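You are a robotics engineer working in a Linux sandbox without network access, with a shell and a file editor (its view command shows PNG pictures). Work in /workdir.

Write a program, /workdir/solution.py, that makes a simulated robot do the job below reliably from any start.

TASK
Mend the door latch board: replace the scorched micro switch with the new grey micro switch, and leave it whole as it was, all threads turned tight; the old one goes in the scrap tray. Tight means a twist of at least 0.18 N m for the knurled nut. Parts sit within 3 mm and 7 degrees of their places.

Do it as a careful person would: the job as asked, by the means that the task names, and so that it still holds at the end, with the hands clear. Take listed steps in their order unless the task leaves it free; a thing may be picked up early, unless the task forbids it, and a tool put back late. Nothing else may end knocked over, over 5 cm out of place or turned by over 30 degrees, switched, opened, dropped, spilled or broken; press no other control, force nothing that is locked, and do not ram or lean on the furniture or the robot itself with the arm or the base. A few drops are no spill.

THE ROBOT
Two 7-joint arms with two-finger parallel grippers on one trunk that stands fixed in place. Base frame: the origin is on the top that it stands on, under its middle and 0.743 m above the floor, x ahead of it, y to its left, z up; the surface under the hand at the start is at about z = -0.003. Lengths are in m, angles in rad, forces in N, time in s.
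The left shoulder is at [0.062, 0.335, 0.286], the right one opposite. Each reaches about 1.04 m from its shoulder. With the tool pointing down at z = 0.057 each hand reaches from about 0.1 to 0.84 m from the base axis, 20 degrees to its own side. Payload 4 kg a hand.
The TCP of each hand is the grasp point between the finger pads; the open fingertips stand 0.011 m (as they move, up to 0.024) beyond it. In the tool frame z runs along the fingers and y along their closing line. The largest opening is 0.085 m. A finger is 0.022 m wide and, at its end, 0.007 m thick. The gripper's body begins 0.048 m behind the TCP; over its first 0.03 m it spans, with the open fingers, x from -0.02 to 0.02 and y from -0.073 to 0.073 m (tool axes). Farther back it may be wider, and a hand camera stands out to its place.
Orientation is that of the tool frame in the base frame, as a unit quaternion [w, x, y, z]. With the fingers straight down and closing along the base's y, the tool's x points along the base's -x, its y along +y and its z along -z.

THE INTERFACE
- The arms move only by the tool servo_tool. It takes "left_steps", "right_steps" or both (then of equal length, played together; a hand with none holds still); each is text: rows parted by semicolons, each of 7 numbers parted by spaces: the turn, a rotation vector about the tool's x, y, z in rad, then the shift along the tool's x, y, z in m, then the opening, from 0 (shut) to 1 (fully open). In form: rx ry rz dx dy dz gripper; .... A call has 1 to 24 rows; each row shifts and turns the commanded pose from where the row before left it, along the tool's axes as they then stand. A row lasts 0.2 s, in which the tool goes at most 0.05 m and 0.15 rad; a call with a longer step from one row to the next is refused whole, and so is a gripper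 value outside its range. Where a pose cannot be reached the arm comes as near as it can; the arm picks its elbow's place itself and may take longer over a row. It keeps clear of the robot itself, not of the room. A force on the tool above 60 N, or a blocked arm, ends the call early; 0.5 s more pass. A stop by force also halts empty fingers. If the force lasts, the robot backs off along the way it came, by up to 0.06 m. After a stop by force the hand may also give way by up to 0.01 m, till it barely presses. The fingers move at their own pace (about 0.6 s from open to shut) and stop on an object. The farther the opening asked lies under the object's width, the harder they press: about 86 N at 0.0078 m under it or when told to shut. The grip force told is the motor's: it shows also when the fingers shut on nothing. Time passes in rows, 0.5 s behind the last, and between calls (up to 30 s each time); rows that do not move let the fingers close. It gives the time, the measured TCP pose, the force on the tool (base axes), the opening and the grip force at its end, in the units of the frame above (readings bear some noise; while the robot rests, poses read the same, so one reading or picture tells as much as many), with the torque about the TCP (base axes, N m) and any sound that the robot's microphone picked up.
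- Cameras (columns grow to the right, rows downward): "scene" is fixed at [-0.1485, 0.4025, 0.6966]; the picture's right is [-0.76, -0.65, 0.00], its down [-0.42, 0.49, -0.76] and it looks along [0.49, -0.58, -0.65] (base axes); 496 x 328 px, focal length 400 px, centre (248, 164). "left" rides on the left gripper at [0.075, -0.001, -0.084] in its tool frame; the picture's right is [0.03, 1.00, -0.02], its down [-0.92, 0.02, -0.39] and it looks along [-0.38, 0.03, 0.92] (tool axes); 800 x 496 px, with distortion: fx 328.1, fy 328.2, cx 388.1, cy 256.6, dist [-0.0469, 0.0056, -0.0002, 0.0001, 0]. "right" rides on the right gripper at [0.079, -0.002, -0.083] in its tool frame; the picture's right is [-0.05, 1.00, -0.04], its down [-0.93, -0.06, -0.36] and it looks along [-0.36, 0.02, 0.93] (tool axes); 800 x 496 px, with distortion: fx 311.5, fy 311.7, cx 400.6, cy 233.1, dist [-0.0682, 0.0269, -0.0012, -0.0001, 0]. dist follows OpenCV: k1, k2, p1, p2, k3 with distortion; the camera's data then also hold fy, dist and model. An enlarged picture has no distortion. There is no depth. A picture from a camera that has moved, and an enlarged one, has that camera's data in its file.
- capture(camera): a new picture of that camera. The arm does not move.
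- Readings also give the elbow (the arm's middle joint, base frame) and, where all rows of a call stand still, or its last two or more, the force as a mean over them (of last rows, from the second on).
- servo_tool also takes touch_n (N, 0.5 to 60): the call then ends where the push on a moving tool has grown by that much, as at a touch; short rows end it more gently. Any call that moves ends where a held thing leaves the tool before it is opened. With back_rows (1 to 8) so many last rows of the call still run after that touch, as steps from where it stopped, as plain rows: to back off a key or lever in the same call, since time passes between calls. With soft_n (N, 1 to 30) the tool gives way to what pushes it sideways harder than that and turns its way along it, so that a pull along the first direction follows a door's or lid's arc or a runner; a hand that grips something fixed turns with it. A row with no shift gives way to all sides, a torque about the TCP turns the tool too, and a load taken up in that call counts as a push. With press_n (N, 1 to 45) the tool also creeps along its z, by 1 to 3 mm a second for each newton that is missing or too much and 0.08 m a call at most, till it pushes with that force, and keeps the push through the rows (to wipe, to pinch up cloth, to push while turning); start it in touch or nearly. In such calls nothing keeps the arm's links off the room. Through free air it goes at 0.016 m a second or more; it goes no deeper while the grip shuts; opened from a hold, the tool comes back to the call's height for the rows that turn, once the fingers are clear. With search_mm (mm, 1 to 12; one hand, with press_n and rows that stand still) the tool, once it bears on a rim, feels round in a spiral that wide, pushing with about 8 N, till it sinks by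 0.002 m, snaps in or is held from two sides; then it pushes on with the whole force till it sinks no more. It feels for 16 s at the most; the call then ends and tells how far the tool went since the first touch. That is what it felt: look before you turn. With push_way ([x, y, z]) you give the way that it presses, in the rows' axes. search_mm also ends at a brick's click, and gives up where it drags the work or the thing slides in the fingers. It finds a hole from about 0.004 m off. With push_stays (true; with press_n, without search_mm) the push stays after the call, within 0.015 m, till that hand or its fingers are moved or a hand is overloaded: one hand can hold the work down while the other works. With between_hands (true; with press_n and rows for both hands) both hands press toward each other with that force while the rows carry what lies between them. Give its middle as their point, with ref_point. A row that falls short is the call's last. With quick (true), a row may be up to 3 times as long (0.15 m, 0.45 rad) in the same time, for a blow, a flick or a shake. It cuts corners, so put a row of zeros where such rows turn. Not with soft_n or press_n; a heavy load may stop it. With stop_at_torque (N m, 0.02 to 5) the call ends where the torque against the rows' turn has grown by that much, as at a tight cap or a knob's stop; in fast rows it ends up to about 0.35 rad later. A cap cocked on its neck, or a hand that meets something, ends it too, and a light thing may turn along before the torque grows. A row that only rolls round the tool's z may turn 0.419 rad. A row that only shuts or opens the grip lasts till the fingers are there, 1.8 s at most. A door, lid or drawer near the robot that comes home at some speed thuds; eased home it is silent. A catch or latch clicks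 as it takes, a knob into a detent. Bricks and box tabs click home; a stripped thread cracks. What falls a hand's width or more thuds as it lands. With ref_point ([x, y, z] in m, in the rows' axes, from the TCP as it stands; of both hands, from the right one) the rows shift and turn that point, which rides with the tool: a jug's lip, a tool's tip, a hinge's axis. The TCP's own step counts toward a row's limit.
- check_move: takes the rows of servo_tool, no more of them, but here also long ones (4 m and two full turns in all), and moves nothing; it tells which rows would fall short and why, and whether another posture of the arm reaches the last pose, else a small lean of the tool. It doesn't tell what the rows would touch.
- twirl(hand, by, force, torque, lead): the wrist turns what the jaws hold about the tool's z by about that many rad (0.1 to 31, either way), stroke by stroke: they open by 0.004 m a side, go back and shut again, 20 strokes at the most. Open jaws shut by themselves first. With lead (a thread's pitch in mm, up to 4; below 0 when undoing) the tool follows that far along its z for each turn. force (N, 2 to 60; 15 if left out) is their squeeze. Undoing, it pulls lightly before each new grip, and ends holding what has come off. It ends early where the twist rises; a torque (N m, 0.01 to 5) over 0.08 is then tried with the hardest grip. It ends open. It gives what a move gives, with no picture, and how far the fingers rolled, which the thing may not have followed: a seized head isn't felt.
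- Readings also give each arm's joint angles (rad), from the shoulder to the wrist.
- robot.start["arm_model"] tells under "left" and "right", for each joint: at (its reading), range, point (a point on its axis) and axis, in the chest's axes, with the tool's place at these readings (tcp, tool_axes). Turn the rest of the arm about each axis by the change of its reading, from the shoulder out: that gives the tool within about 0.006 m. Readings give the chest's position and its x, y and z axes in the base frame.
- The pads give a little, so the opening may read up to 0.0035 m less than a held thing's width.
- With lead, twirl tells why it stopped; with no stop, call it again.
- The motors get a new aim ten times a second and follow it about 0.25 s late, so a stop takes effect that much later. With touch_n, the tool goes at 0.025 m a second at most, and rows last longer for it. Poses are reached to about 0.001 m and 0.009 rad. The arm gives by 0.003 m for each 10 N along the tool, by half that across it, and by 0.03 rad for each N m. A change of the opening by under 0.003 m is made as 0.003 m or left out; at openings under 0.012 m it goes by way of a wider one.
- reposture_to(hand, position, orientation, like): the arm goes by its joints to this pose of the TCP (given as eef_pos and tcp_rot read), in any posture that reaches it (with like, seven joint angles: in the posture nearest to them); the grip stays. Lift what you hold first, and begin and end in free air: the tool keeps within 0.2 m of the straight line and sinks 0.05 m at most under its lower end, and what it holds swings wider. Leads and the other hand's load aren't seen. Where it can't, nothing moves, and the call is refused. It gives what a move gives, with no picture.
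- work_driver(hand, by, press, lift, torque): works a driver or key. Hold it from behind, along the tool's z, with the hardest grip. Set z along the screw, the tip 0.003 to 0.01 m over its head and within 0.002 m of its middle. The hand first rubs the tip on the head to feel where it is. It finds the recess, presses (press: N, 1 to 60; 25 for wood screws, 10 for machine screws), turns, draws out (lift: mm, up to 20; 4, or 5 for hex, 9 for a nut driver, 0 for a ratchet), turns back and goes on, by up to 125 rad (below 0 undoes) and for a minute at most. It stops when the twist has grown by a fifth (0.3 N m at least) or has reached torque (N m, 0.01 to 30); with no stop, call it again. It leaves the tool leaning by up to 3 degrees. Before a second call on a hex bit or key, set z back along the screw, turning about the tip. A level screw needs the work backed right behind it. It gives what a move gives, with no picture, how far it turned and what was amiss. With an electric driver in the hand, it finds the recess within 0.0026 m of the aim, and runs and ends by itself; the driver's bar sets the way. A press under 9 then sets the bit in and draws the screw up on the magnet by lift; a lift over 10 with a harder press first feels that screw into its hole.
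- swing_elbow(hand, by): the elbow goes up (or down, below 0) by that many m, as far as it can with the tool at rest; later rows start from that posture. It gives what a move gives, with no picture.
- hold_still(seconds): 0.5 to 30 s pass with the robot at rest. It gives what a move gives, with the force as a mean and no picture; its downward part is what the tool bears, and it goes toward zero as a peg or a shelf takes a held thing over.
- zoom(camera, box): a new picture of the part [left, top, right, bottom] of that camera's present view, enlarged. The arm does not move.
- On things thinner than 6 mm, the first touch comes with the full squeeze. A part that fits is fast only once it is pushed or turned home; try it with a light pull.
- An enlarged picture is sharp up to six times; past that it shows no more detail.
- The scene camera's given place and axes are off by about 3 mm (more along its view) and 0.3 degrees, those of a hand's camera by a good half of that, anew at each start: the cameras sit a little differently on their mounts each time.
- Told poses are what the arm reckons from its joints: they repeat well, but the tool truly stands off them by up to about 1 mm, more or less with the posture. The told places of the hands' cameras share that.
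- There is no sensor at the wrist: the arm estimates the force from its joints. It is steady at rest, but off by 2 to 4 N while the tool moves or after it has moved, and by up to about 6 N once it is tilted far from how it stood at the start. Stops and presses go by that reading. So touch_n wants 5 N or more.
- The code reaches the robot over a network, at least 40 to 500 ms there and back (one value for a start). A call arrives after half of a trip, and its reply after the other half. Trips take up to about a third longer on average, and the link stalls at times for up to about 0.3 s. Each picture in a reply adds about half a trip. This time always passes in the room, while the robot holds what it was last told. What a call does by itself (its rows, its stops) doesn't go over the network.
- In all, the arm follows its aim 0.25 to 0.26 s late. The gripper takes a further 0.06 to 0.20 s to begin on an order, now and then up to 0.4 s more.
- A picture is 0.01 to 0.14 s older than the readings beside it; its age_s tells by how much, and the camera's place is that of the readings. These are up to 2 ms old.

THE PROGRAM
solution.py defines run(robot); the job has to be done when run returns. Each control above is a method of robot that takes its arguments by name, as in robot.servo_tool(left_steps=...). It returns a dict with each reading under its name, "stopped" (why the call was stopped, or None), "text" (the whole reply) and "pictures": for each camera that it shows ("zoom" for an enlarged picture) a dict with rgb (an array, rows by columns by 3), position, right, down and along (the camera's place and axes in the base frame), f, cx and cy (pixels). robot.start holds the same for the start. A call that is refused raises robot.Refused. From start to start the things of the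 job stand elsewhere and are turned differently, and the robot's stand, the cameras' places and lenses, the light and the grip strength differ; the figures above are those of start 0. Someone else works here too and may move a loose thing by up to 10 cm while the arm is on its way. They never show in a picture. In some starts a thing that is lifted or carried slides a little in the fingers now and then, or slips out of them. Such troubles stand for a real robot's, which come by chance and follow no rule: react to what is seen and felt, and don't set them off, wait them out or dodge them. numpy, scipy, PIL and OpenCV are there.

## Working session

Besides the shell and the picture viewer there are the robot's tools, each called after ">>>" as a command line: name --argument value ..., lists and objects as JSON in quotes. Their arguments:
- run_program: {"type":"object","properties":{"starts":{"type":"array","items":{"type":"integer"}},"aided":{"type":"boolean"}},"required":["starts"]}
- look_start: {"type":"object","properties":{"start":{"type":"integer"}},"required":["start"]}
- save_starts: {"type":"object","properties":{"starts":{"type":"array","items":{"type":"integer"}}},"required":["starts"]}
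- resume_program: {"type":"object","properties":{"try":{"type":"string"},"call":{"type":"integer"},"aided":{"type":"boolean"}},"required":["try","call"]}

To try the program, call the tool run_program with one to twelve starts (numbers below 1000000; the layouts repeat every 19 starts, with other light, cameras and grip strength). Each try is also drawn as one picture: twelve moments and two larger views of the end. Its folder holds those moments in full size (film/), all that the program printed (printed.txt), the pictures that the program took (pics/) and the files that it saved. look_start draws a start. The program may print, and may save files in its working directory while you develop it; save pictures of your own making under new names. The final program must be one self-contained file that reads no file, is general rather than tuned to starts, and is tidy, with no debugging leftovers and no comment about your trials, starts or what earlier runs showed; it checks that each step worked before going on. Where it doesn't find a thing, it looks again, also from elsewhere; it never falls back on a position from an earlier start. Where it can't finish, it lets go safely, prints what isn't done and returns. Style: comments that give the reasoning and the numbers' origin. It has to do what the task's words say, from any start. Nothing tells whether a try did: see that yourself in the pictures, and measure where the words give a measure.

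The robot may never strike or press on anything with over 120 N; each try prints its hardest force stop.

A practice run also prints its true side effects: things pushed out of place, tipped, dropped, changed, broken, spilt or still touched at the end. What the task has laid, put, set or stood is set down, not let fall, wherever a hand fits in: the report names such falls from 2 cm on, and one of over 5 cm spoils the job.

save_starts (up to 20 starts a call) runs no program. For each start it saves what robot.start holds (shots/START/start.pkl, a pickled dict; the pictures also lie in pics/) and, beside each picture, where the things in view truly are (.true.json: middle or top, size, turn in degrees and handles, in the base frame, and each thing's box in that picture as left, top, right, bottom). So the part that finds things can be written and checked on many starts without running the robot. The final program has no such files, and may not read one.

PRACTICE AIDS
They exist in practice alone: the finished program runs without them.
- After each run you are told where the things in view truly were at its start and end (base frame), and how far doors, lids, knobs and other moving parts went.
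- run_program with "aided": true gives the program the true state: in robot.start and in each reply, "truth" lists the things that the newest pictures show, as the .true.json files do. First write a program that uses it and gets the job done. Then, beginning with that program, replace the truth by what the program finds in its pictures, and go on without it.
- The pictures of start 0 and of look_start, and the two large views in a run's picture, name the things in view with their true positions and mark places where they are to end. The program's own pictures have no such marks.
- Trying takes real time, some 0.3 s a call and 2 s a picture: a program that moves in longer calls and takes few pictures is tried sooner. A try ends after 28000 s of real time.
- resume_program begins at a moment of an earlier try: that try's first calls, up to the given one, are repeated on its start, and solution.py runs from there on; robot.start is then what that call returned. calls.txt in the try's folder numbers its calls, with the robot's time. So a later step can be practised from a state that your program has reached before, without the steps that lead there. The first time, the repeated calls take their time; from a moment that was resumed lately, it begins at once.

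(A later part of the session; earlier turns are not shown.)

```bash
cd /workdir && cat src/a_geom.py src/b_shape.py src/c_view.py
```

```text
import collections
import contextlib
import functools
import itertools

import cv2
import numpy as np
from scipy import ndimage
from scipy.spatial.transform import Rotation

MM = 0.001
X, Y, Z = np.eye(3)


class Trouble(Exception):
    """A step did not work; the text says which."""


# ---------------------------------------------------------------- geometry

def turn(vector):
    return Rotation.from_rotvec(vector).as_matrix()


def turn_of(matrix):
    return Rotation.from_matrix(matrix).as_rotvec()


def wrap(angle):
    return (angle + np.pi) % (2 * np.pi) - np.pi


def norm(vectors):
    return np.linalg.norm(vectors, axis=-1)


def unit(vectors):
    return vectors / np.maximum(norm(vectors), 1e-12)[..., None]


def heading(vector):
    return float(np.arctan2(vector[1], vector[0]))


def pointing_down(yaw):
    """Tool axes with the fingers down and the camera's side (tool x) toward `yaw`."""
    return turn(yaw * Z) @ np.diag([1.0, -1.0, -1.0])


class Pose:
    """A place p and axes R; `a * b` chains poses and `a(points)` maps points."""

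    def __init__(self, p=(0, 0, 0), R=np.eye(3)):
        self.p, self.R = np.array(p, float), np.array(R, float)

    def __call__(self, points):
        return np.asarray(points) @ self.R.T + self.p

    def __mul__(self, other):
        return Pose(self(other.p), self.R @ other.R)

    def inverse(self):
        return Pose(-self.R.T @ self.p, self.R.T)

    def moved(self, shift):
        return Pose(self.p + shift, self.R)

    def turned(self, vector, about=None):
        """Turned by a rotation vector (base axes) about a point, its own place if none."""
        about = self.p if about is None else about
        return Pose(about + turn(vector) @ (self.p - about), turn(vector) @ self.R)

    def toward(self, other, share):
        return Pose(self.p + share * (other.p - self.p),
                    self.R @ turn(share * turn_of(self.R.T @ other.R)))

    def apart(self, other):
        """Distance and angle to another pose."""
        return float(norm(other.p - self.p)), float(norm(turn_of(self.R.T @ other.R)))

    @property
    def yaw(self):
        return heading(self.R[:, 0])


# ------------------------------------------------------- outlines of parts

class Shape:
    """A part's edges as samples, and the boxes that it fills (they hide edges).

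    A sample holds a point, the edge's direction and the normals of the two faces that meet
    there; the edge can be seen when one of them faces the camera. Sizes are given in mm,
    as is `error`, by which the real edges may depart from these.
    """

    def __init__(self, scale=1.0, error=0.25):
        self.unit, self.error = scale * MM, error * MM
        self.samples = np.zeros((0, 4, 3))
        self.boxes = []

    def add(self, points, along, first, second):
        rows = np.broadcast_arrays(np.array(points, float) * self.unit, along, first, second)
        self.samples = np.concatenate([self.samples, np.stack(rows, axis=1)])
        return self

    def line(self, a, b, first, second, spacing):
        a, b = np.array(a, float), np.array(b, float)
        count = max(3, int(norm(b - a) / spacing))
        shares = np.linspace(0, 1, count + 2)[1:-1, None]      # corners are rounded: skip them
        return self.add(a + shares * (b - a), unit(b - a), first, second)

    def circle(self, centre, radius, face, count=16, hole=False):
        angles = np.arange(count) * 2 * np.pi / count
        out = np.stack([np.cos(angles), np.sin(angles), 0 * angles], axis=1)
        return self.add(centre + radius * out, np.cross(Z, out), face, face if hole else out)

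    def solid(self, low, high):
        self.boxes.append((np.array(low) * self.unit, np.array(high) * self.unit))
        return self

    def box(self, low, high, spacing, top_only=False):
        corners, axes = np.array([low, high], float), np.eye(3)
        for along, i, j in itertools.product(range(3), (0, 1), (0, 1)):
            u, v = (along + 1) % 3, (along + 2) % 3
            ends = corners.copy()
            ends[:, u], ends[:, v] = corners[i, u], corners[j, v]
            if not top_only or ends[0, 2] == high[2]:
                self.line(*ends, (2 * i - 1) * axes[u], (2 * j - 1) * axes[v], spacing)
        return self.solid(low, high)

    def join(self, other, shift):
        self.add(other.samples[:, 0] / self.unit + shift, *other.samples[:, 1:].swapaxes(0, 1))
        for low, high in other.boxes:
            self.solid(low / self.unit + shift, high / self.unit + shift)
        return self

    def facing(self, pose, eye):
        """Points and directions of the samples that the shape itself does not hide."""
        points, along = pose(self.samples[:, 0]), self.samples[:, 1] @ pose.R.T
        toward = np.einsum("nki,ni->nk", self.samples[:, 2:] @ pose.R.T, eye - points)
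        shown = (toward.max(1) > 0) & ~self.hides(pose, points, eye, -0.2 * MM)
        return points[shown], along[shown]

    def hides(self, pose, points, eye, margin):
        """Which points lie behind this shape's boxes, grown by `margin`, as seen from `eye`."""
        eye, points = pose.inverse()(eye), pose.inverse()(points)
        rays = points - eye
        rays[np.abs(rays) < 1e-9] = 1e-9
        hidden = np.zeros(points.shape[:-1], bool)
        for low, high in self.boxes:
            a, b = (low - margin - eye) / rays, (high + margin - eye) / rays
            enter, leave = np.minimum(a, b).max(-1), np.maximum(a, b).min(-1)
            hidden |= (enter < leave) & (enter < 1) & (leave > 0)
        return hidden



# Sizes in mm, measured by fitting these outlines to close pictures, for a board whose keeper bar
# is 180 mm long. All parts of one board share one scale, which is measured anew each time.
# A part's origin is the middle of its underside. The board's lies on the bench midway between
# the studs, with x along the bar and y toward the cam levers.
PLATE_TOP, BAR_FOOT, NUT_FOOT, RIB_TOP, STUD_TOP = 15.8, 26.0, 30.9, 41.1, 41.4
STUD_X, SEAT_PITCH = 81.15, 47.52
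NUT_HEIGHT, NUT_RADIUS = 16.0, 12.0
THREAD_LENGTH = 5.3         # how far a nut rises from tight to free


def switch_shape(scale):
    shape = Shape(scale).box((-7.87, -13.83, 0), (7.87, 13.83, 10.1), 1.5)
    for side in (-1, 1):
        shape.circle((5 * side, -11 * side, 10.1), 1.85, Z, 10, hole=True)
        shape.circle((5 * side, -11 * side, 0), 1.85, -Z, 10, hole=True)
    for x in (2.03, -3.88):                                                 # terminals
        shape.box((x - 0.33, -22.6, 2.8), (x + 0.33, -13.83, 7.3), 2)
    return shape.box((7.87, 7.56, 3.1), (9.92, 10.2, 7.1), 2)               # plunger


def nut_shape(scale):
    shape = Shape(scale, 0.35).circle((0, 0, NUT_HEIGHT), NUT_RADIUS, Z, 61)
    shape.circle((0, 0, NUT_HEIGHT), 2.7, Z, 24, hole=True).circle((0, 0, 4), NUT_RADIUS, -Z, 61)
    for x, y in ((8.4, 8.4), (11, 4.6), (4.6, 11)):
        shape.solid((-x, -y, 4), (x, y, NUT_HEIGHT))
    return shape


def bar_shape(scale):
    shape = Shape(scale).box((-90, -5.8, 0), (90, 5.8, 5), 8)
    shape.box((-59, -3.95, 5), (59, 3.95, RIB_TOP - BAR_FOOT), 8, top_only=True)
    for side in (-1, 1):
        shape.circle((side * STUD_X, 0, 5), 3.25, Z, 16, hole=True)
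    return shape


def board_shape(scale, seats=(-1, 0, 1), bar=True, nuts=True):
    shape = Shape(scale).line((-103.7, -27.7, 15.3), (103.7, -27.7, 15.3), Z, Z, 4)
    shape.line((-20, 56.1, 15.3), (20, 56.1, 15.3), Z, Z, 4)
    for side in (-1, 1):
        left, right = sorted((20 * side, 103.7 * side))
        shape.line((103.7 * side, -27.7, 15.3), (103.7 * side, 53.5, 15.3), Z, Z, 2)
        shape.box((left, 53.5, 15.3), (right, 56.1, 23.5), 6, top_only=True)
    for seat in seats:
        shape.join(switch_shape(scale), (seat * SEAT_PITCH, 0, PLATE_TOP))
    if bar:
        shape.join(bar_shape(scale), (0, 0, BAR_FOOT))
    for x in (-STUD_X, STUD_X):
        if nuts:                        # a nut may sit short of tight, so it only hides edges
            shape.solid((x - 12, -12, NUT_FOOT), (x + 12, 12, NUT_FOOT + NUT_HEIGHT + 2))
        else:
            shape.circle((x, 0, STUD_TOP), 1.5, Z, 24, hole=True)
    return shape


def tray_shape():
    return Shape(error=2).box((-57.5, -47.5, 26), (57.5, 47.5, 26.5), 4, top_only=True)


def pads_shape(width):
    """The edges of the fully open finger pads that the hand's camera sees (tool axes)."""
    shape = Shape()
    angles = np.linspace(0.2, 1.4, 5)
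    cos, sin = np.cos(angles), np.sin(angles)
    for side in (-1, 1):
        inner, outer = side * width / 2, side * (width / 2 + 6.5)
        for a, b, spacing in (((-11, inner, -26.4), (-11, inner, 6), 1.5),
                              ((11, outer, -26.4), (11, outer, 6), 1.5),
                              ((-6, inner, 11), (6, inner, 11), 1),
                              ((10, inner, 8.77), (10, outer, 8.77), 0.7),
                              ((11, inner, -26.4), (11, outer, -26.4), 1),
                              ((-11, inner, -26.4), (-11, inner + 4 * side, -26.4), 0.7)):
            shape.line(a, b, -Z, X, spacing)
        corner = np.stack([-6 - 5 * cos, inner + 0 * cos, 6 + 5 * sin], axis=1)
        shape.add(corner, np.stack([sin, 0 * cos, cos], axis=1), -Z, X)
    return shape


def tip_reach(width):
    """How far the fingertips stand beyond the TCP: they swing on links 57 mm long."""
    return np.sqrt(0.057 ** 2 - (width / 2 - 0.005) ** 2) - 0.0325


def fingers_shape(width):
    """Boxes round the pads, the links and the palm, for what they hide from the camera."""
    half, tip = width / 2 / MM, tip_reach(width) / MM
    shape = Shape().solid((-22, -75, -80), (22, 75, -46))
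    for side in (-1, 1):
        for x, thick, start, end in ((11, 7.5, 38, 0), (9, 16, 45, 9), (14, 34, 80, 36)):
            near, far = sorted((side * half, side * (half + thick)))
            shape.solid((-x, near, tip - start), (x, far, tip - end))
    return shape


# ---------------------------------------------------------------- pictures

class View:
    """A picture and its camera. A hand's views also know the tool's pose and its fingers."""

    def __init__(self, picture):
        self.rgb = np.asarray(picture["rgb"], np.float32)
        self.size = np.array(self.rgb.shape[1::-1])
        axes = np.column_stack([picture["right"], picture["down"], picture["along"]])
        self.camera = Pose(picture["position"], turn(turn_of(axes)))
        self.focal = np.array([picture["f"], picture.get("fy") or picture["f"]])
        self.centre = np.array([picture["cx"], picture["cy"]]) - 0.5    # told from the corner
        self.distortion = picture.get("dist")
        self.tool, self.fingers = Pose(), Shape()
        self.blurs = {}

    def project(self, points):
        """Pixels of points; those behind the camera or far to its side land off the picture."""
        local = (points - self.camera.p) @ self.camera.R
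        depth = np.maximum(local[..., 2], 1e-6)
        x, y = np.clip(local[..., 0] / depth, -2.2, 2.2), np.clip(local[..., 1] / depth, -2.2, 2.2)
        rr = x * x + y * y
        if self.distortion is not None:
            k1, k2, p1, p2, k3 = self.distortion
            gain = np.where(rr < 4, 1 + rr * (k1 + rr * (k2 + rr * k3)), 2)
            x, y = (x * gain + 2 * p1 * x * y + p2 * (rr + 2 * x * x),
                    y * gain + 2 * p2 * x * y + p1 * (rr + 2 * y * y))
        return np.stack([x, y], axis=-1) * self.focal + self.centre

    def pixel_size(self, point):
        return norm(point - self.camera.p) / self.focal[0]

    def sees(self, points):
        pixels = self.project(points)
        inside = ((pixels > 3) & (pixels < self.size - 4)).all(-1)
        return inside & ~self.fingers.hides(self.tool, points, self.camera.p, 0.5 * MM)

    def read(self, image, points):
        """An image's values where the points appear; zero off the picture."""
        pixels = np.rint(self.project(points)).astype(int)
        kept = np.clip(pixels, 0, self.size - 1)
        values = image[kept[..., 1], kept[..., 0]]
        values[(kept != pixels).any(-1)] = 0
        return values

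    def blurred(self, sigma):
        if sigma not in self.blurs:
            self.blurs[sigma] = cv2.GaussianBlur(self.rgb, (0, 0), sigma)
        return self.blurs[sigma]

    def mat(self):
        """Where the bench's green mat shows. Its tint is the commonest green of this picture,
        so the light and the camera's colour cast do not matter."""
        tints = tint(self.blurred(1))
        free = np.ones(tints.shape[:2], np.uint8)
        for low, high in self.fingers.boxes:                        # the pads mirror the green
            corners = self.project(self.tool(list(itertools.product(*zip(low, high)))))
            cv2.fillConvexPoly(free, cv2.convexHull(corners.astype(np.int32)), 0)
        green = tints[(free > 0) & (tints.max(-1) < 0.02) & (tints.sum(-1) < -0.15)][::7]
        if len(green) < 500:
            return 0 * free
        usual = np.median(green, axis=0)
        usual = green[np.argsort(norm(green - usual))[:len(green) // 2]].mean(0)
        share = tints @ usual / (usual @ usual)                     # 1 on the mat, 0 on grey
        aside = norm(tints - share[..., None] * usual) / norm(usual)
        return cv2.medianBlur(free * ((share > 0.55) & (share < 1.7) & (aside < 0.35)), 5)

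    def bare(self):
        """Where nothing stands before the mat. Clear glass shows only by its rim and streaks,
        so whatever a small outline spans does not count as bare."""
        shade = np.log(self.blurred(1).mean(-1) + 4)
        contrast = np.abs(shade - cv2.GaussianBlur(shade, (0, 0), 3))
        inland = cv2.erode(self.mat, np.ones((13, 13)))
        bare = cv2.erode(self.mat, np.ones((3, 3)))
        bare &= 1 - cv2.dilate(inland * (contrast > 0.05), np.ones((5, 5)))
        outlines = cv2.findContours(1 - bare, cv2.RETR_CCOMP, cv2.CHAIN_APPROX_SIMPLE)
        for outline, links in zip(outlines[0], outlines[1][0]):
            extent = max(cv2.boundingRect(outline)[2:])
            if links[3] < 0 and extent < 200:                       # under 12 px it is grain
                cv2.fillConvexPoly(bare, cv2.convexHull(outline), int(extent < 12))
        return bare

    def outline(self, shape, pose):
        """The samples that show here, their normals in the picture, and their share."""
        points, along = shape.facing(pose, self.camera.p)
        seen = self.sees(points)
        points, along = points[seen], along[seen]
        tangents = unit(self.project(points + 0.1 * MM * along) - self.project(points))
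        return points, tangents[:, ::-1] * [1, -1], seen.mean()

    def edges(self, pixels, normals, reach):
        """Offset (px) and strength of the likeliest edge along each normal, within reach."""
        step = 0.5 * 2 ** max(0, int(np.log2(reach / 4)))
        offsets = np.arange(-int(reach / step) - 3, int(reach / step) + 4) * step
        along = normals[:, ::-1] * [-1, 1]
        grid = (pixels[:, None, None] + offsets[:, None, None] * normals[:, None, None]
                + np.arange(-4, 5, 2)[:, None] * step * along[:, None, None])
        grid = grid.astype(np.float32).reshape(len(pixels), -1, 2)
        colours = cv2.remap(self.blurred(2 * step), grid, None, cv2.INTER_LINEAR,
                            borderMode=cv2.BORDER_REPLICATE)
        profile = colours.reshape(len(pixels), len(offsets), -1, 3).mean(2)
        # A step counts against the brightness there, or the dark nut's edges would be lost.
        slope = norm(profile[:, 2:] - profile[:, :-2]) / np.sqrt(profile[:, 1:-1].mean(-1) + 5)
        before, here, after = slope[:, :-2], slope[:, 1:-1], slope[:, 2:]
        peaks = (here > before) & (here >= after)
        merit = peaks * np.minimum(here, 1.2) * np.exp(-(offsets[2:-2] / reach) ** 2)
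        best = np.arange(len(pixels)), merit.argmax(1)
        bend = np.minimum(before - 2 * here + after, -1e-6)
        exact = offsets[2:-2] + peaks * step * (before - after) / (2 * bend)
        return exact[best], np.clip((here * peaks)[best] / 0.6 - 0.35, 0, 1)


def tint(rgb):
    """Log of red and of blue over green: colour without brightness."""
    logs = np.log(np.asarray(rgb) + 4.0)
    return logs[..., [0, 2]] - logs[..., [1]]


def fit(shape, pose, views, reaches, shift, tilt, grow=0.0, axes=np.eye(3)):
    """Draws an outline onto the pictures' edges, looking less far (reaches, mm) each round.

    shift (mm), tilt (rad), both along `axes`, and grow tell how far the pose and the scale
    may be off. Gives the pose, the scale, and the share of the outline that lies on edges.
    """
    spread = np.array([*np.multiply(shift, MM), *tilt, grow])
    total, scale, score = np.zeros(7), 1.0, 0.0
    for reach in reaches:
        slopes, misses, weights, shares = [], [], [], []
        for view in views:
            points, normals, share = view.outline(shape, pose)
            if len(points) < 10:
                continue
            arms = (points - pose.p) * scale
            pixels = view.project(pose.p + arms)
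            grain = max(1.0, shape.error / view.pixel_size(pose.p))
            window = max(2.5, reach * MM / view.pixel_size(pose.p))
            offsets, strengths = view.edges(pixels, normals, window)
            moved = view.project(pose.p + arms[:, None] + 0.1 * MM * np.eye(3)) - pixels[:, None]
            push = np.einsum("nki,ni->nk", moved, normals) / (0.1 * MM * grain)
            slopes.append(np.c_[push @ axes, np.cross(arms, push) @ axes, (arms * push).sum(1)])
            misses.append(offsets / grain)
            weights.append(strengths)
            shares.append(share)
        if not slopes:
            return pose, scale, 0.0
        slopes = np.concatenate(slopes) * spread
        misses, weights = np.concatenate(misses), np.concatenate(weights)
        step = np.zeros(7)
        for limit in np.geomspace(max(np.abs(misses).max(), 1), 1, 8):    # shed stray edges
            trusted = slopes.T * weights / (1 + ((misses - slopes @ step) / limit) ** 2) ** 2
            step = np.linalg.solve(trusted @ slopes + np.eye(7), trusted @ misses - total)
        total += step
        change = step * spread
        pose = pose.turned(axes @ change[3:6]).moved(axes @ change[:3])
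        scale *= 1 + change[6]
        on_edge = np.abs(misses - slopes @ step) < 1.2
        score = float(np.mean(weights * on_edge)) * min(1.0, max(shares) / 0.35)
    return pose, scale, score


def match(shape, poses, shifts, view, blur):
    """Tries each pose at every shift against the picture's edges, smeared by `blur` (m).
    Gives (merit, shifted pose) for each pose, as starts for `fit`."""
    sigma = max(1, round(blur / view.pixel_size(poses[0].p)))
    smooth = view.blurred(sigma)
    slopes = np.stack(np.gradient(smooth, axis=(1, 0)), axis=-1)
    slopes *= sigma / np.sqrt(smooth.mean(-1) + 5)[..., None, None]
    found = []
    for pose in poses:
        points, normals, _ = view.outline(shape, pose)
        across = np.einsum("snci,ni->snc", view.read(slopes, points + shifts[:, None]), normals)
        merits = np.sqrt(np.minimum(norm(across), 2)).sum(1) / (len(points) + 20)
        found.append((float(merits.max()), pose.moved(shifts[merits.argmax()])))
    return found


def lattice(step, *halves):
    """Points `step` apart that fill a box with these half sizes."""
    ticks = [np.arange(-round(half / step), round(half / step) + 1) * step for half in halves]
    return np.stack(np.meshgrid(*ticks, indexing="ij"), axis=-1)


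def best(pairs):
    return max(pairs, key=lambda pair: pair[0])


Blob = collections.namedtuple("Blob", "centre long short yaw colour")


def blobs(views, masks, centre, least, feet):
    """Patches at least `least` wide of the level plane round `centre` that no view's mask
    rules out, without the robot's feet."""
    step = 1.5 * MM
    plane = (centre + lattice(step, 0.5, 0.5, 0)[:, :, 0]).astype(np.float32)
    covered = 1 - np.max([view.read(mask, plane) for view, mask in zip(views, masks)], axis=0)
    for foot in feet:
        covered[norm(plane[..., :2] - foot[:2]) < 0.065] = 0
    disc = cv2.getStructuringElement(cv2.MORPH_ELLIPSE, (int(least / step) | 1,) * 2)
    labels, _ = ndimage.label(cv2.morphologyEx(covered, cv2.MORPH_OPEN, disc))
    found = []
    for label, window in enumerate(ndimage.find_objects(labels), 1):
        points = plane[window][labels[window] == label]
        if not 40 < len(points) < 20000:                            # 1 to 450 square cm
            continue
        middle, sides, degrees = cv2.minAreaRect(points[:, :2] / np.float32(MM))
        yaw = np.radians(degrees + (90 if sides[1] > sides[0] else 0))
        short, long = np.sort(sides) * MM + step
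        colours = [np.median(view.read(view.rgb, points), axis=0)
                   for view in views if view.sees(points[::10]).mean() > 0.5]
        if colours:
            found.append(Blob(np.array([*np.multiply(middle, MM), centre[2]]), long, short, yaw,
                              np.median(colours, axis=0)))
    return found
```

```bash
cd /workdir && cat src/d_room.py src/e_hand.py
```

```text
# -------------------------------------------------------------- free space

class Room:
    """The free space over the bench, in cells of 1 cm. A cell is free once bare mat was seen
    through it; the rest counts as filled, up to 0.3 m (the leaflet and the tallest bottles)."""

    CELL = 0.01

    def __init__(self, bench, shoulders):
        self.bench = bench
        self.cells = lattice(self.CELL, 0.65, 0.7, 0.16) + [0.35, 0, bench + 0.165]
        self.ground = self.cells[:, :, 0]
        self.filled = self.cells[..., 2] < bench + 0.3
        # The robot's own posts, as ends and radius: the leaning pole with its foot and bracket,
        # and each arm's column, on which the idle arm stands upright.
        self.posts = [((0, -0.01, 0.1), (-0.13, -0.01, 0.85), 0.025), ((0, 0, 0), (0, 0, 0.07), 0.058)]
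        self.posts += [((x, y, 0), (x, y, 1), 0.05) for x, y, _ in shoulders]
        self.feet = np.array([foot for foot, _, _ in self.posts[1:]])
        self.update([])

    def carve(self, view):
        self.filled[self.filled] = view.read(view.bare, self.cells[self.filled]) == 0

    def update(self, footprints):
        """Works out distances. Pictures cannot clear the space right over a thing, so the known
        things come in by their footprints: (pose, least x y, greatest x y, height)."""
        filled, levels = self.filled.copy(), self.cells[0, 0, :, 2] - self.bench
        filled[..., 9:] = np.logical_and.accumulate(filled[..., 9:], axis=-1)   # nothing floats
        heights = (filled * levels).max(-1)
        taken = heights > 0
        for foot in self.feet:
            heights[norm((self.ground - foot)[..., :2]) < 0.095] = 0
        for margin in (0.02, 0.004):
            for pose, low, high, height in footprints:
                local = pose.inverse()(self.ground)[..., :2]
                inside = ((local > low - margin) & (local < high + margin)).all(-1)
                heights[inside] = 0 if margin > 0.01 else np.maximum(heights[inside], height)
        self.spare_ground = ndimage.distance_transform_edt(~taken & (heights == 0), self.CELL)
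        self.distances = ndimage.distance_transform_edt(levels > heights[..., None], self.CELL)

    def lookup(self, table, points):
        index = ((points - self.cells[0, 0, 0]) / self.CELL)[..., :table.ndim]
        return ndimage.map_coordinates(table, np.moveaxis(index, -1, 0), order=1, mode="nearest")

    def gap(self, points):
        """Distance from points to the nearest obstacle."""
        above = np.maximum(points[..., 2] - self.cells[0, 0, -1, 2], 0)
        gaps = self.lookup(self.distances, points) + above - self.CELL / 2
        for foot, head, radius in self.posts:
            axis, out = np.subtract(head, foot), points - foot
            share = np.clip(out @ axis / (axis @ axis), 0, 1)
            gaps = np.minimum(gaps, norm(out - share[..., None] * axis) - radius)
        return np.minimum(gaps, points[..., 2] - self.bench)


# ------------------------------------------------------------------ an arm

UPPER_ARM, FOREARM, WRIST_TO_TCP = 0.4208, 0.3144, 0.3095       # from the arm's model
FULL_SPAN, LEAST_SPAN = 0.72, 0.255     # shoulder to wrist, a little inside the elbow's range
WIDEST = 0.085
CARRY = 0.105       # TCP over the bench, at which a held part clears the studs and nuts
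ALOFT = 0.38        # TCP height at which the fingers clear everything on the bench


class Hand:
    """One arm with its gripper and camera."""

    def __init__(self, robot, side):
        self.robot, self.side, self.reply = robot, side, robot.start
        model = robot.start["arm_model"][side]
        self.shoulder = np.add(robot.start["chest position"],
                               [*model["point"][0][:2], model["point"][1][2]])
        self.sense = np.sign(model["axis"][0][2])       # the two arms are mirror images
        self.aim, self.readings, self.opening = self.pose, 1, 1.0
        self.whole_view = View(robot.start["pictures"][side])
        self.told_mount = self.mount = self.pose.inverse() * self.whole_view.camera
        self.room = None

    # -- readings and plain moves

    @property
    def pose(self):
        w, *xyz = self.reply[f"{self.side}_tcp_rot"]
        return Pose(self.reply[f"{self.side}_eef_pos"], Rotation.from_quat([*xyz, w]).as_matrix())

    @property
    def width(self):
        return self.reply[f"{self.side}_gripper_width"]

    def steps(self, rows):
        text = "; ".join(" ".join(f"{x:.4f}" for x in (*row, self.opening)) for row in rows)
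        return {f"{self.side}_steps": text}

    def rows(self, poses):
        """Rows from the aim through the poses, rounded as the robot reads them."""
        rows, aim = [], self.aim
        for pose in poses:
            step = aim.inverse() * pose
            rows.append(np.round([*turn_of(step.R), *step.p], 4))
            aim = aim * Pose(rows[-1][3:], turn(rows[-1][:3]))
        return rows

    def servo(self, rows, **options):
        """Plays rows and keeps track of the aim. Gives the reason of a stop, or None."""
        rows = np.round(rows, 4)
        for first in range(0, len(rows), 24):
            self.reply = self.robot.servo_tool(**self.steps(rows[first:first + 24]), **options)
            for row in rows[first:first + 24]:
                self.aim = self.aim * Pose(row[3:], turn(row[:3]))
            if self.reply["stopped"] or "press_n" in options:
                self.aim, self.readings = self.pose, 1
            if self.reply["stopped"]:
                break
        return self.reply["stopped"]

    def control(self, name, **arguments):
        """A built-in control; the aim is then wherever it left the tool."""
        self.reply = getattr(self.robot, name)(hand=self.side, **arguments)
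        self.aim, self.readings = self.pose, 1
        return self.reply["stopped"]

    def follow(self, poses):
        """Goes through free air. Each pose is reached with a scatter of some 0.5 mm, so the aim
        is drawn toward the mean of the last few readings, not set to the last one."""
        stopped = self.servo(self.rows([*poses, poses[-1]]))
        distance, angle = self.aim.apart(self.pose)
        if stopped or distance > 0.006 or angle > 0.05:
            self.aim, self.readings = self.pose, 1
            raise Trouble(stopped or "the arm fell short of its aim")
        self.readings = min(self.readings + 1, 5)
        self.aim = self.aim.toward(self.pose, 1 / self.readings)

    def line(self, goal, step):
        distance, angle = self.aim.apart(goal)
        count = int(max(distance / step, angle / 0.14)) + 1
        return [self.aim.toward(goal, (i + 1) / count) for i in range(count)]

    def move(self, goal, step=0.03):
        self.follow(self.line(goal, step))

    def feel(self, goal, force=8, step=3 * MM):
        """Creeps toward a pose; true if it met something. 8 N is twice the force's error."""
        start, readings = self.aim, self.readings
        stopped = self.servo(self.rows(self.line(goal, step)), touch_n=force)
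        if stopped:                     # the aim stays on the line, as far as the tool got
            way = goal.p - start.p
            self.aim = start.toward(goal, (self.pose.p - start.p) @ way / (way @ way))
            self.readings = min(readings, 2)
        return bool(stopped)

    def roll(self, angle, rise=0.0, step=0.4, **options):
        """Turns the down-pointing tool anticlockwise from above, rising on the way."""
        count = int(abs(angle) / step) + 1
        return self.servo([[0, 0, -angle / count, 0, 0, -rise / count]] * count, **options)

    def set_opening(self, width):
        """The fingers go there with the next move."""
        self.opening = float(np.clip(width / WIDEST, 0, 1))

    def grip(self, width):
        self.set_opening(width)
        self.servo(np.zeros((2, 6)))

    # -- the camera

    def view(self, picture):
        view = View(picture)
        view.tool = view.camera * self.told_mount.inverse()
        view.camera, view.fingers = view.tool * self.mount, fingers_shape(self.width)
        return view

    def capture(self):
        return self.view(self.robot.capture(camera=self.side)["pictures"][self.side])

    def zoom(self, points, margin):
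        """An enlarged picture (six times at most) of the points and `margin` m around them."""
        whole = self.whole_view
        whole.camera = self.pose * self.mount
        around = margin * np.concatenate([whole.camera.R.T[:2], -whole.camera.R.T[:2]])
        pixels = whole.project(np.reshape(points, (-1, 1, 3)) + around).reshape(-1, 2)
        low, high = np.clip([pixels.min(0), pixels.max(0)], 0, whole.size)
        size = whole.size * max(*((high - low) / whole.size), 1 / 6)
        corner = np.clip((low + high - size) / 2, 0, whole.size - size)
        box = [int(x) for x in (*corner, *(corner + size))]
        return self.view(self.robot.zoom(camera=self.side, box=box)["pictures"]["zoom"])

    def calibrate(self):
        """The camera's told place is a few mm off. The open pads show where it really sits."""
        pads = pads_shape(self.width / MM)
        view = self.zoom(self.pose(pads.samples[:, 0]), 8 * MM)
        view.fingers = Shape()
        shifts = lattice(MM, 6 * MM, 6 * MM, 6 * MM).reshape(-1, 3)
        _, tool = best(match(pads, [view.tool], shifts, view, 0.5 * MM))
        tool, _, score = fit(pads, tool, [view], (1, 0.6, 0.4, 0.4), (3, 3, 3), (0.002,) * 3)
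        if score > 0.7:
            self.mount = tool.inverse() * view.camera
        return score > 0.7

    # -- postures

    def elbow(self, wrist):
        """Where the elbow is when it stands highest."""
        span = np.clip(norm(wrist - self.shoulder), 0.2, 0.73)
        way = unit(wrist - self.shoulder)
        along = (UPPER_ARM ** 2 - FOREARM ** 2 + span ** 2) / (2 * span)
        return self.shoulder + along * way + np.sqrt(UPPER_ARM ** 2 - along ** 2) * unit(Z - way[2] * way)

    def reaches(self, pose):
        """With the elbow up and a margin on the wrist's bend (2.04) and roll (3.05)."""
        wrist = pose(-WRIST_TO_TCP * Z)
        forearm = unit(wrist - self.elbow(wrist)) @ pose.R
        return (LEAST_SPAN - MM < norm(wrist - self.shoulder) < FULL_SPAN + MM
                and forearm[2] > np.cos(1.98) and abs(heading(forearm)) < 2.8)

    def leaned(self, pose):
        """The pose, leaned about the fingertips just as far as the arm's span needs."""
        sideways = unit(np.cross(pose.p - self.shoulder, Z))
        for _ in range(5):
            span = norm(pose(-WRIST_TO_TCP * Z) - self.shoulder)
            excess = span - np.clip(span, LEAST_SPAN, FULL_SPAN)
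            if abs(excess) < MM / 2:
                break
            pose = pose.turned(sideways * np.clip(excess / 0.27, -0.2, 0.2), pose(0.02 * Z))
        return pose

    def polar(self, pose):
        """Distance and bearing from the shoulder, height, and roll and lean against that bearing.
        Moves that are straight in these terms never wind the wrist up to its stop."""
        out = pose.p - self.shoulder
        axes = turn(-heading(out) * Z) @ pose.R
        lean = unit(np.cross(axes[:, 2], Z)) * np.arccos(np.clip(-axes[2, 2], -1, 1))
        roll = heading(turn(-lean) @ axes[:, 0])
        return np.array([norm(out[:2]), heading(out), pose.p[2], roll, *lean[:2]])

    def from_polar(self, polar):
        distance, bearing, height, roll, *lean = polar
        foot = Pose([*self.shoulder[:2], 0], turn(bearing * Z))
        return foot * Pose([distance, 0, height], turn([*lean, 0]) @ pointing_down(roll))

    def reposture(self, bearing, *bends):
        """Brings the whole arm into the upright plane at this bearing."""
        slants = np.cumsum(bends)
        reach = np.array([UPPER_ARM, FOREARM, WRIST_TO_TCP])
        pose = Pose(self.shoulder, turn(bearing * Z)) * Pose(
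            [reach @ np.sin(slants), 0, reach @ np.cos(slants)], turn(slants[2] * Y) @ turn(np.pi * Z))
        self.control("reposture_to", position=pose.p.tolist(),
                     orientation=np.roll(Rotation.from_matrix(pose.R).as_quat(), 1).tolist(),
                     like=[float(self.sense * bearing), bends[0], 0, bends[1], 0, bends[2], 0])

    def draw_in(self):
        """Straight up, then toward the robot's middle, where no wall can stand."""
        start = self.polar(self.aim)
        above = np.array([*start[:2], max(start[2], ALOFT), *start[3:]])
        self.follow(self.path([start, above, [0.34, 0.45 * self.sense, 0.43, start[3], 0, 0]]))

    def stand_by(self):
        self.reposture(0.4 * self.sense, 0.0, 0.3, 0.7)

    def get_ready(self):
        self.reposture(0.7 * self.sense, 0.1, 1.35, np.pi - 1.45)

    # -- routes

    def gaps(self, poses, load=0.0):
        """The least gap between the hand, as a set of balls, and the room, for each pose.
        A held part reaches out by `load` along the tool's x."""
        camera = self.mount(-0.012 * Z)
        balls = np.array([(x, 0, 0.015, 0.012) for x in np.linspace(-load, load, 6)] + [
            (0, 0, -0.005, 0.03), (0, 0.047, -0.06, 0.021), (0, -0.047, -0.06, 0.021),
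            (0, 0, -0.085, 0.04), (0, 0, -0.125, 0.04), (*camera, 0.025),
            (0.055, 0.028, -0.16, 0.025), (0.055, -0.028, -0.16, 0.025),
            *((0, 0, -z, 0.047) for z in (0.17, 0.22, 0.27, 0.31))])
        centres = np.array([pose(balls[:, :3]) for pose in poses])
        # The fingers and their load are meant to come down among low things.
        centres[:, :7, 2] = np.maximum(centres[:, :7, 2], self.room.bench + CARRY)
        return (self.room.gap(centres) - balls[:, 3]).min(1)

    def path(self, corners):
        poses = []
        for a, b in zip(corners, corners[1:]):
            change = np.subtract(b, a)
            length = norm(change[:3] * [1, max(a[0], b[0]), 1])
            angle = abs(change[1] + change[3]) + norm(change[4:]) + abs(change[1]) / 2
            count = int(max(length / 0.03, angle / 0.13)) + 1
            for share in np.linspace(0, 1, count + 1)[1:]:
                pose, last = self.leaned(self.from_polar(a + share * change)), (poses or [self.aim])[-1]
                parts = int(max(np.divide(last.apart(pose), (0.045, 0.145)))) + 1
                poses += [last.toward(pose, (i + 1) / parts) for i in range(parts)]
        return poses

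    def routes(self, goal, load):
        """Ways to the goal (up, over, down), the low and short ones first, that come no nearer
        to anything than 2 cm, or than their ends are."""
        start, end = self.polar(self.aim), self.polar(goal)
        needed = min(0.02, self.gaps([self.aim, goal], load).min() - 0.004)
        on_the_spot = norm((goal.p - self.aim.p)[:2]) < 0.012 and self.aim.apart(goal)[1] < 0.3
        lowest = max(start[2], end[2], 0 if on_the_spot else self.room.bench + CARRY)
        heights = [*np.arange(lowest, ALOFT - 0.03, 0.05), max(lowest, ALOFT)]
        detours = [(0, 0), (-0.08, 0), (0.08, 0), (0, 0.15), (0, -0.15), (-0.08, 0.2), (-0.08, -0.2)]
        tight = []
        for height, detour in itertools.product(heights, [None, *detours]):
            corners = np.array([start, start, start, end, end, end])
            corners[1:5, 2] = height
            if detour:                                  # the hand turns only at a spot between
                corners[2:4, :2] = (start[:2] + end[:2]) / 2 + detour
            poses = self.path(corners if detour else corners[[0, 1, 4, 5]])
            gap = self.gaps(poses, load).min()
            if gap >= needed:
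                yield poses
            elif gap >= needed - 0.015:
                tight.append((gap, poses))
        if tight:
            yield best(tight)[1]

    def can_follow(self, poses):
        picked = poses[::-1][::len(poses) // 24 + 1][::-1]
        reply = self.robot.check_move(**self.steps(self.rows(picked)))
        return f"{self.side} hand would fall short" not in reply

    def costs(self, poses, load=0.0):
        """How awkward poses are: 0 with 3 cm all round, 1 at 2 cm, 6 in touch."""
        gaps = self.gaps(poses, load)
        crowding = 100 * np.maximum(0.03 - gaps, 0) + 400 * np.maximum(0.008 - gaps, 0)
        return np.where([self.reaches(pose) for pose in poses], crowding, np.inf)

    def raise_elbow(self):
        """Rolling makes the elbow drift aside, which uses up the wrist's range."""
        highest = self.elbow(self.pose(-WRIST_TO_TCP * Z))
        if norm(highest - self.reply[f"{self.side}_elbow"]) > 0.1:
            with contextlib.suppress(self.robot.Refused):
                self.control("swing_elbow", by=0.2)

    def go_over(self, poses, penalties, hover, load=0.0):
        """Travels to `hover` m over the handiest of the poses, and gives its index."""
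        turns = [abs(self.polar(pose)[3] - self.polar(self.aim)[3] / 2) for pose in poses]
        costs = self.costs(poses, load) + penalties + 0.1 * np.array(turns)
        self.raise_elbow()
        for index in np.argsort(costs)[:min(8, np.isfinite(costs).sum())]:
            over = self.leaned(poses[index].moved(hover * Z))
            for route in itertools.islice(self.routes(over, load), 3):
                if self.can_follow([*route, poses[index]]):
                    log('go_over', index, len(poses), 'cost', costs[index], 'gap', self.gaps([poses[index]], load), 'route gap', self.gaps(route, load).min(), 'top', max(p.p[2] for p in route), self.polar(over))  #DEV
                    self.follow(route)
                    return index
        raise Trouble("the hand found no clear way there")
```

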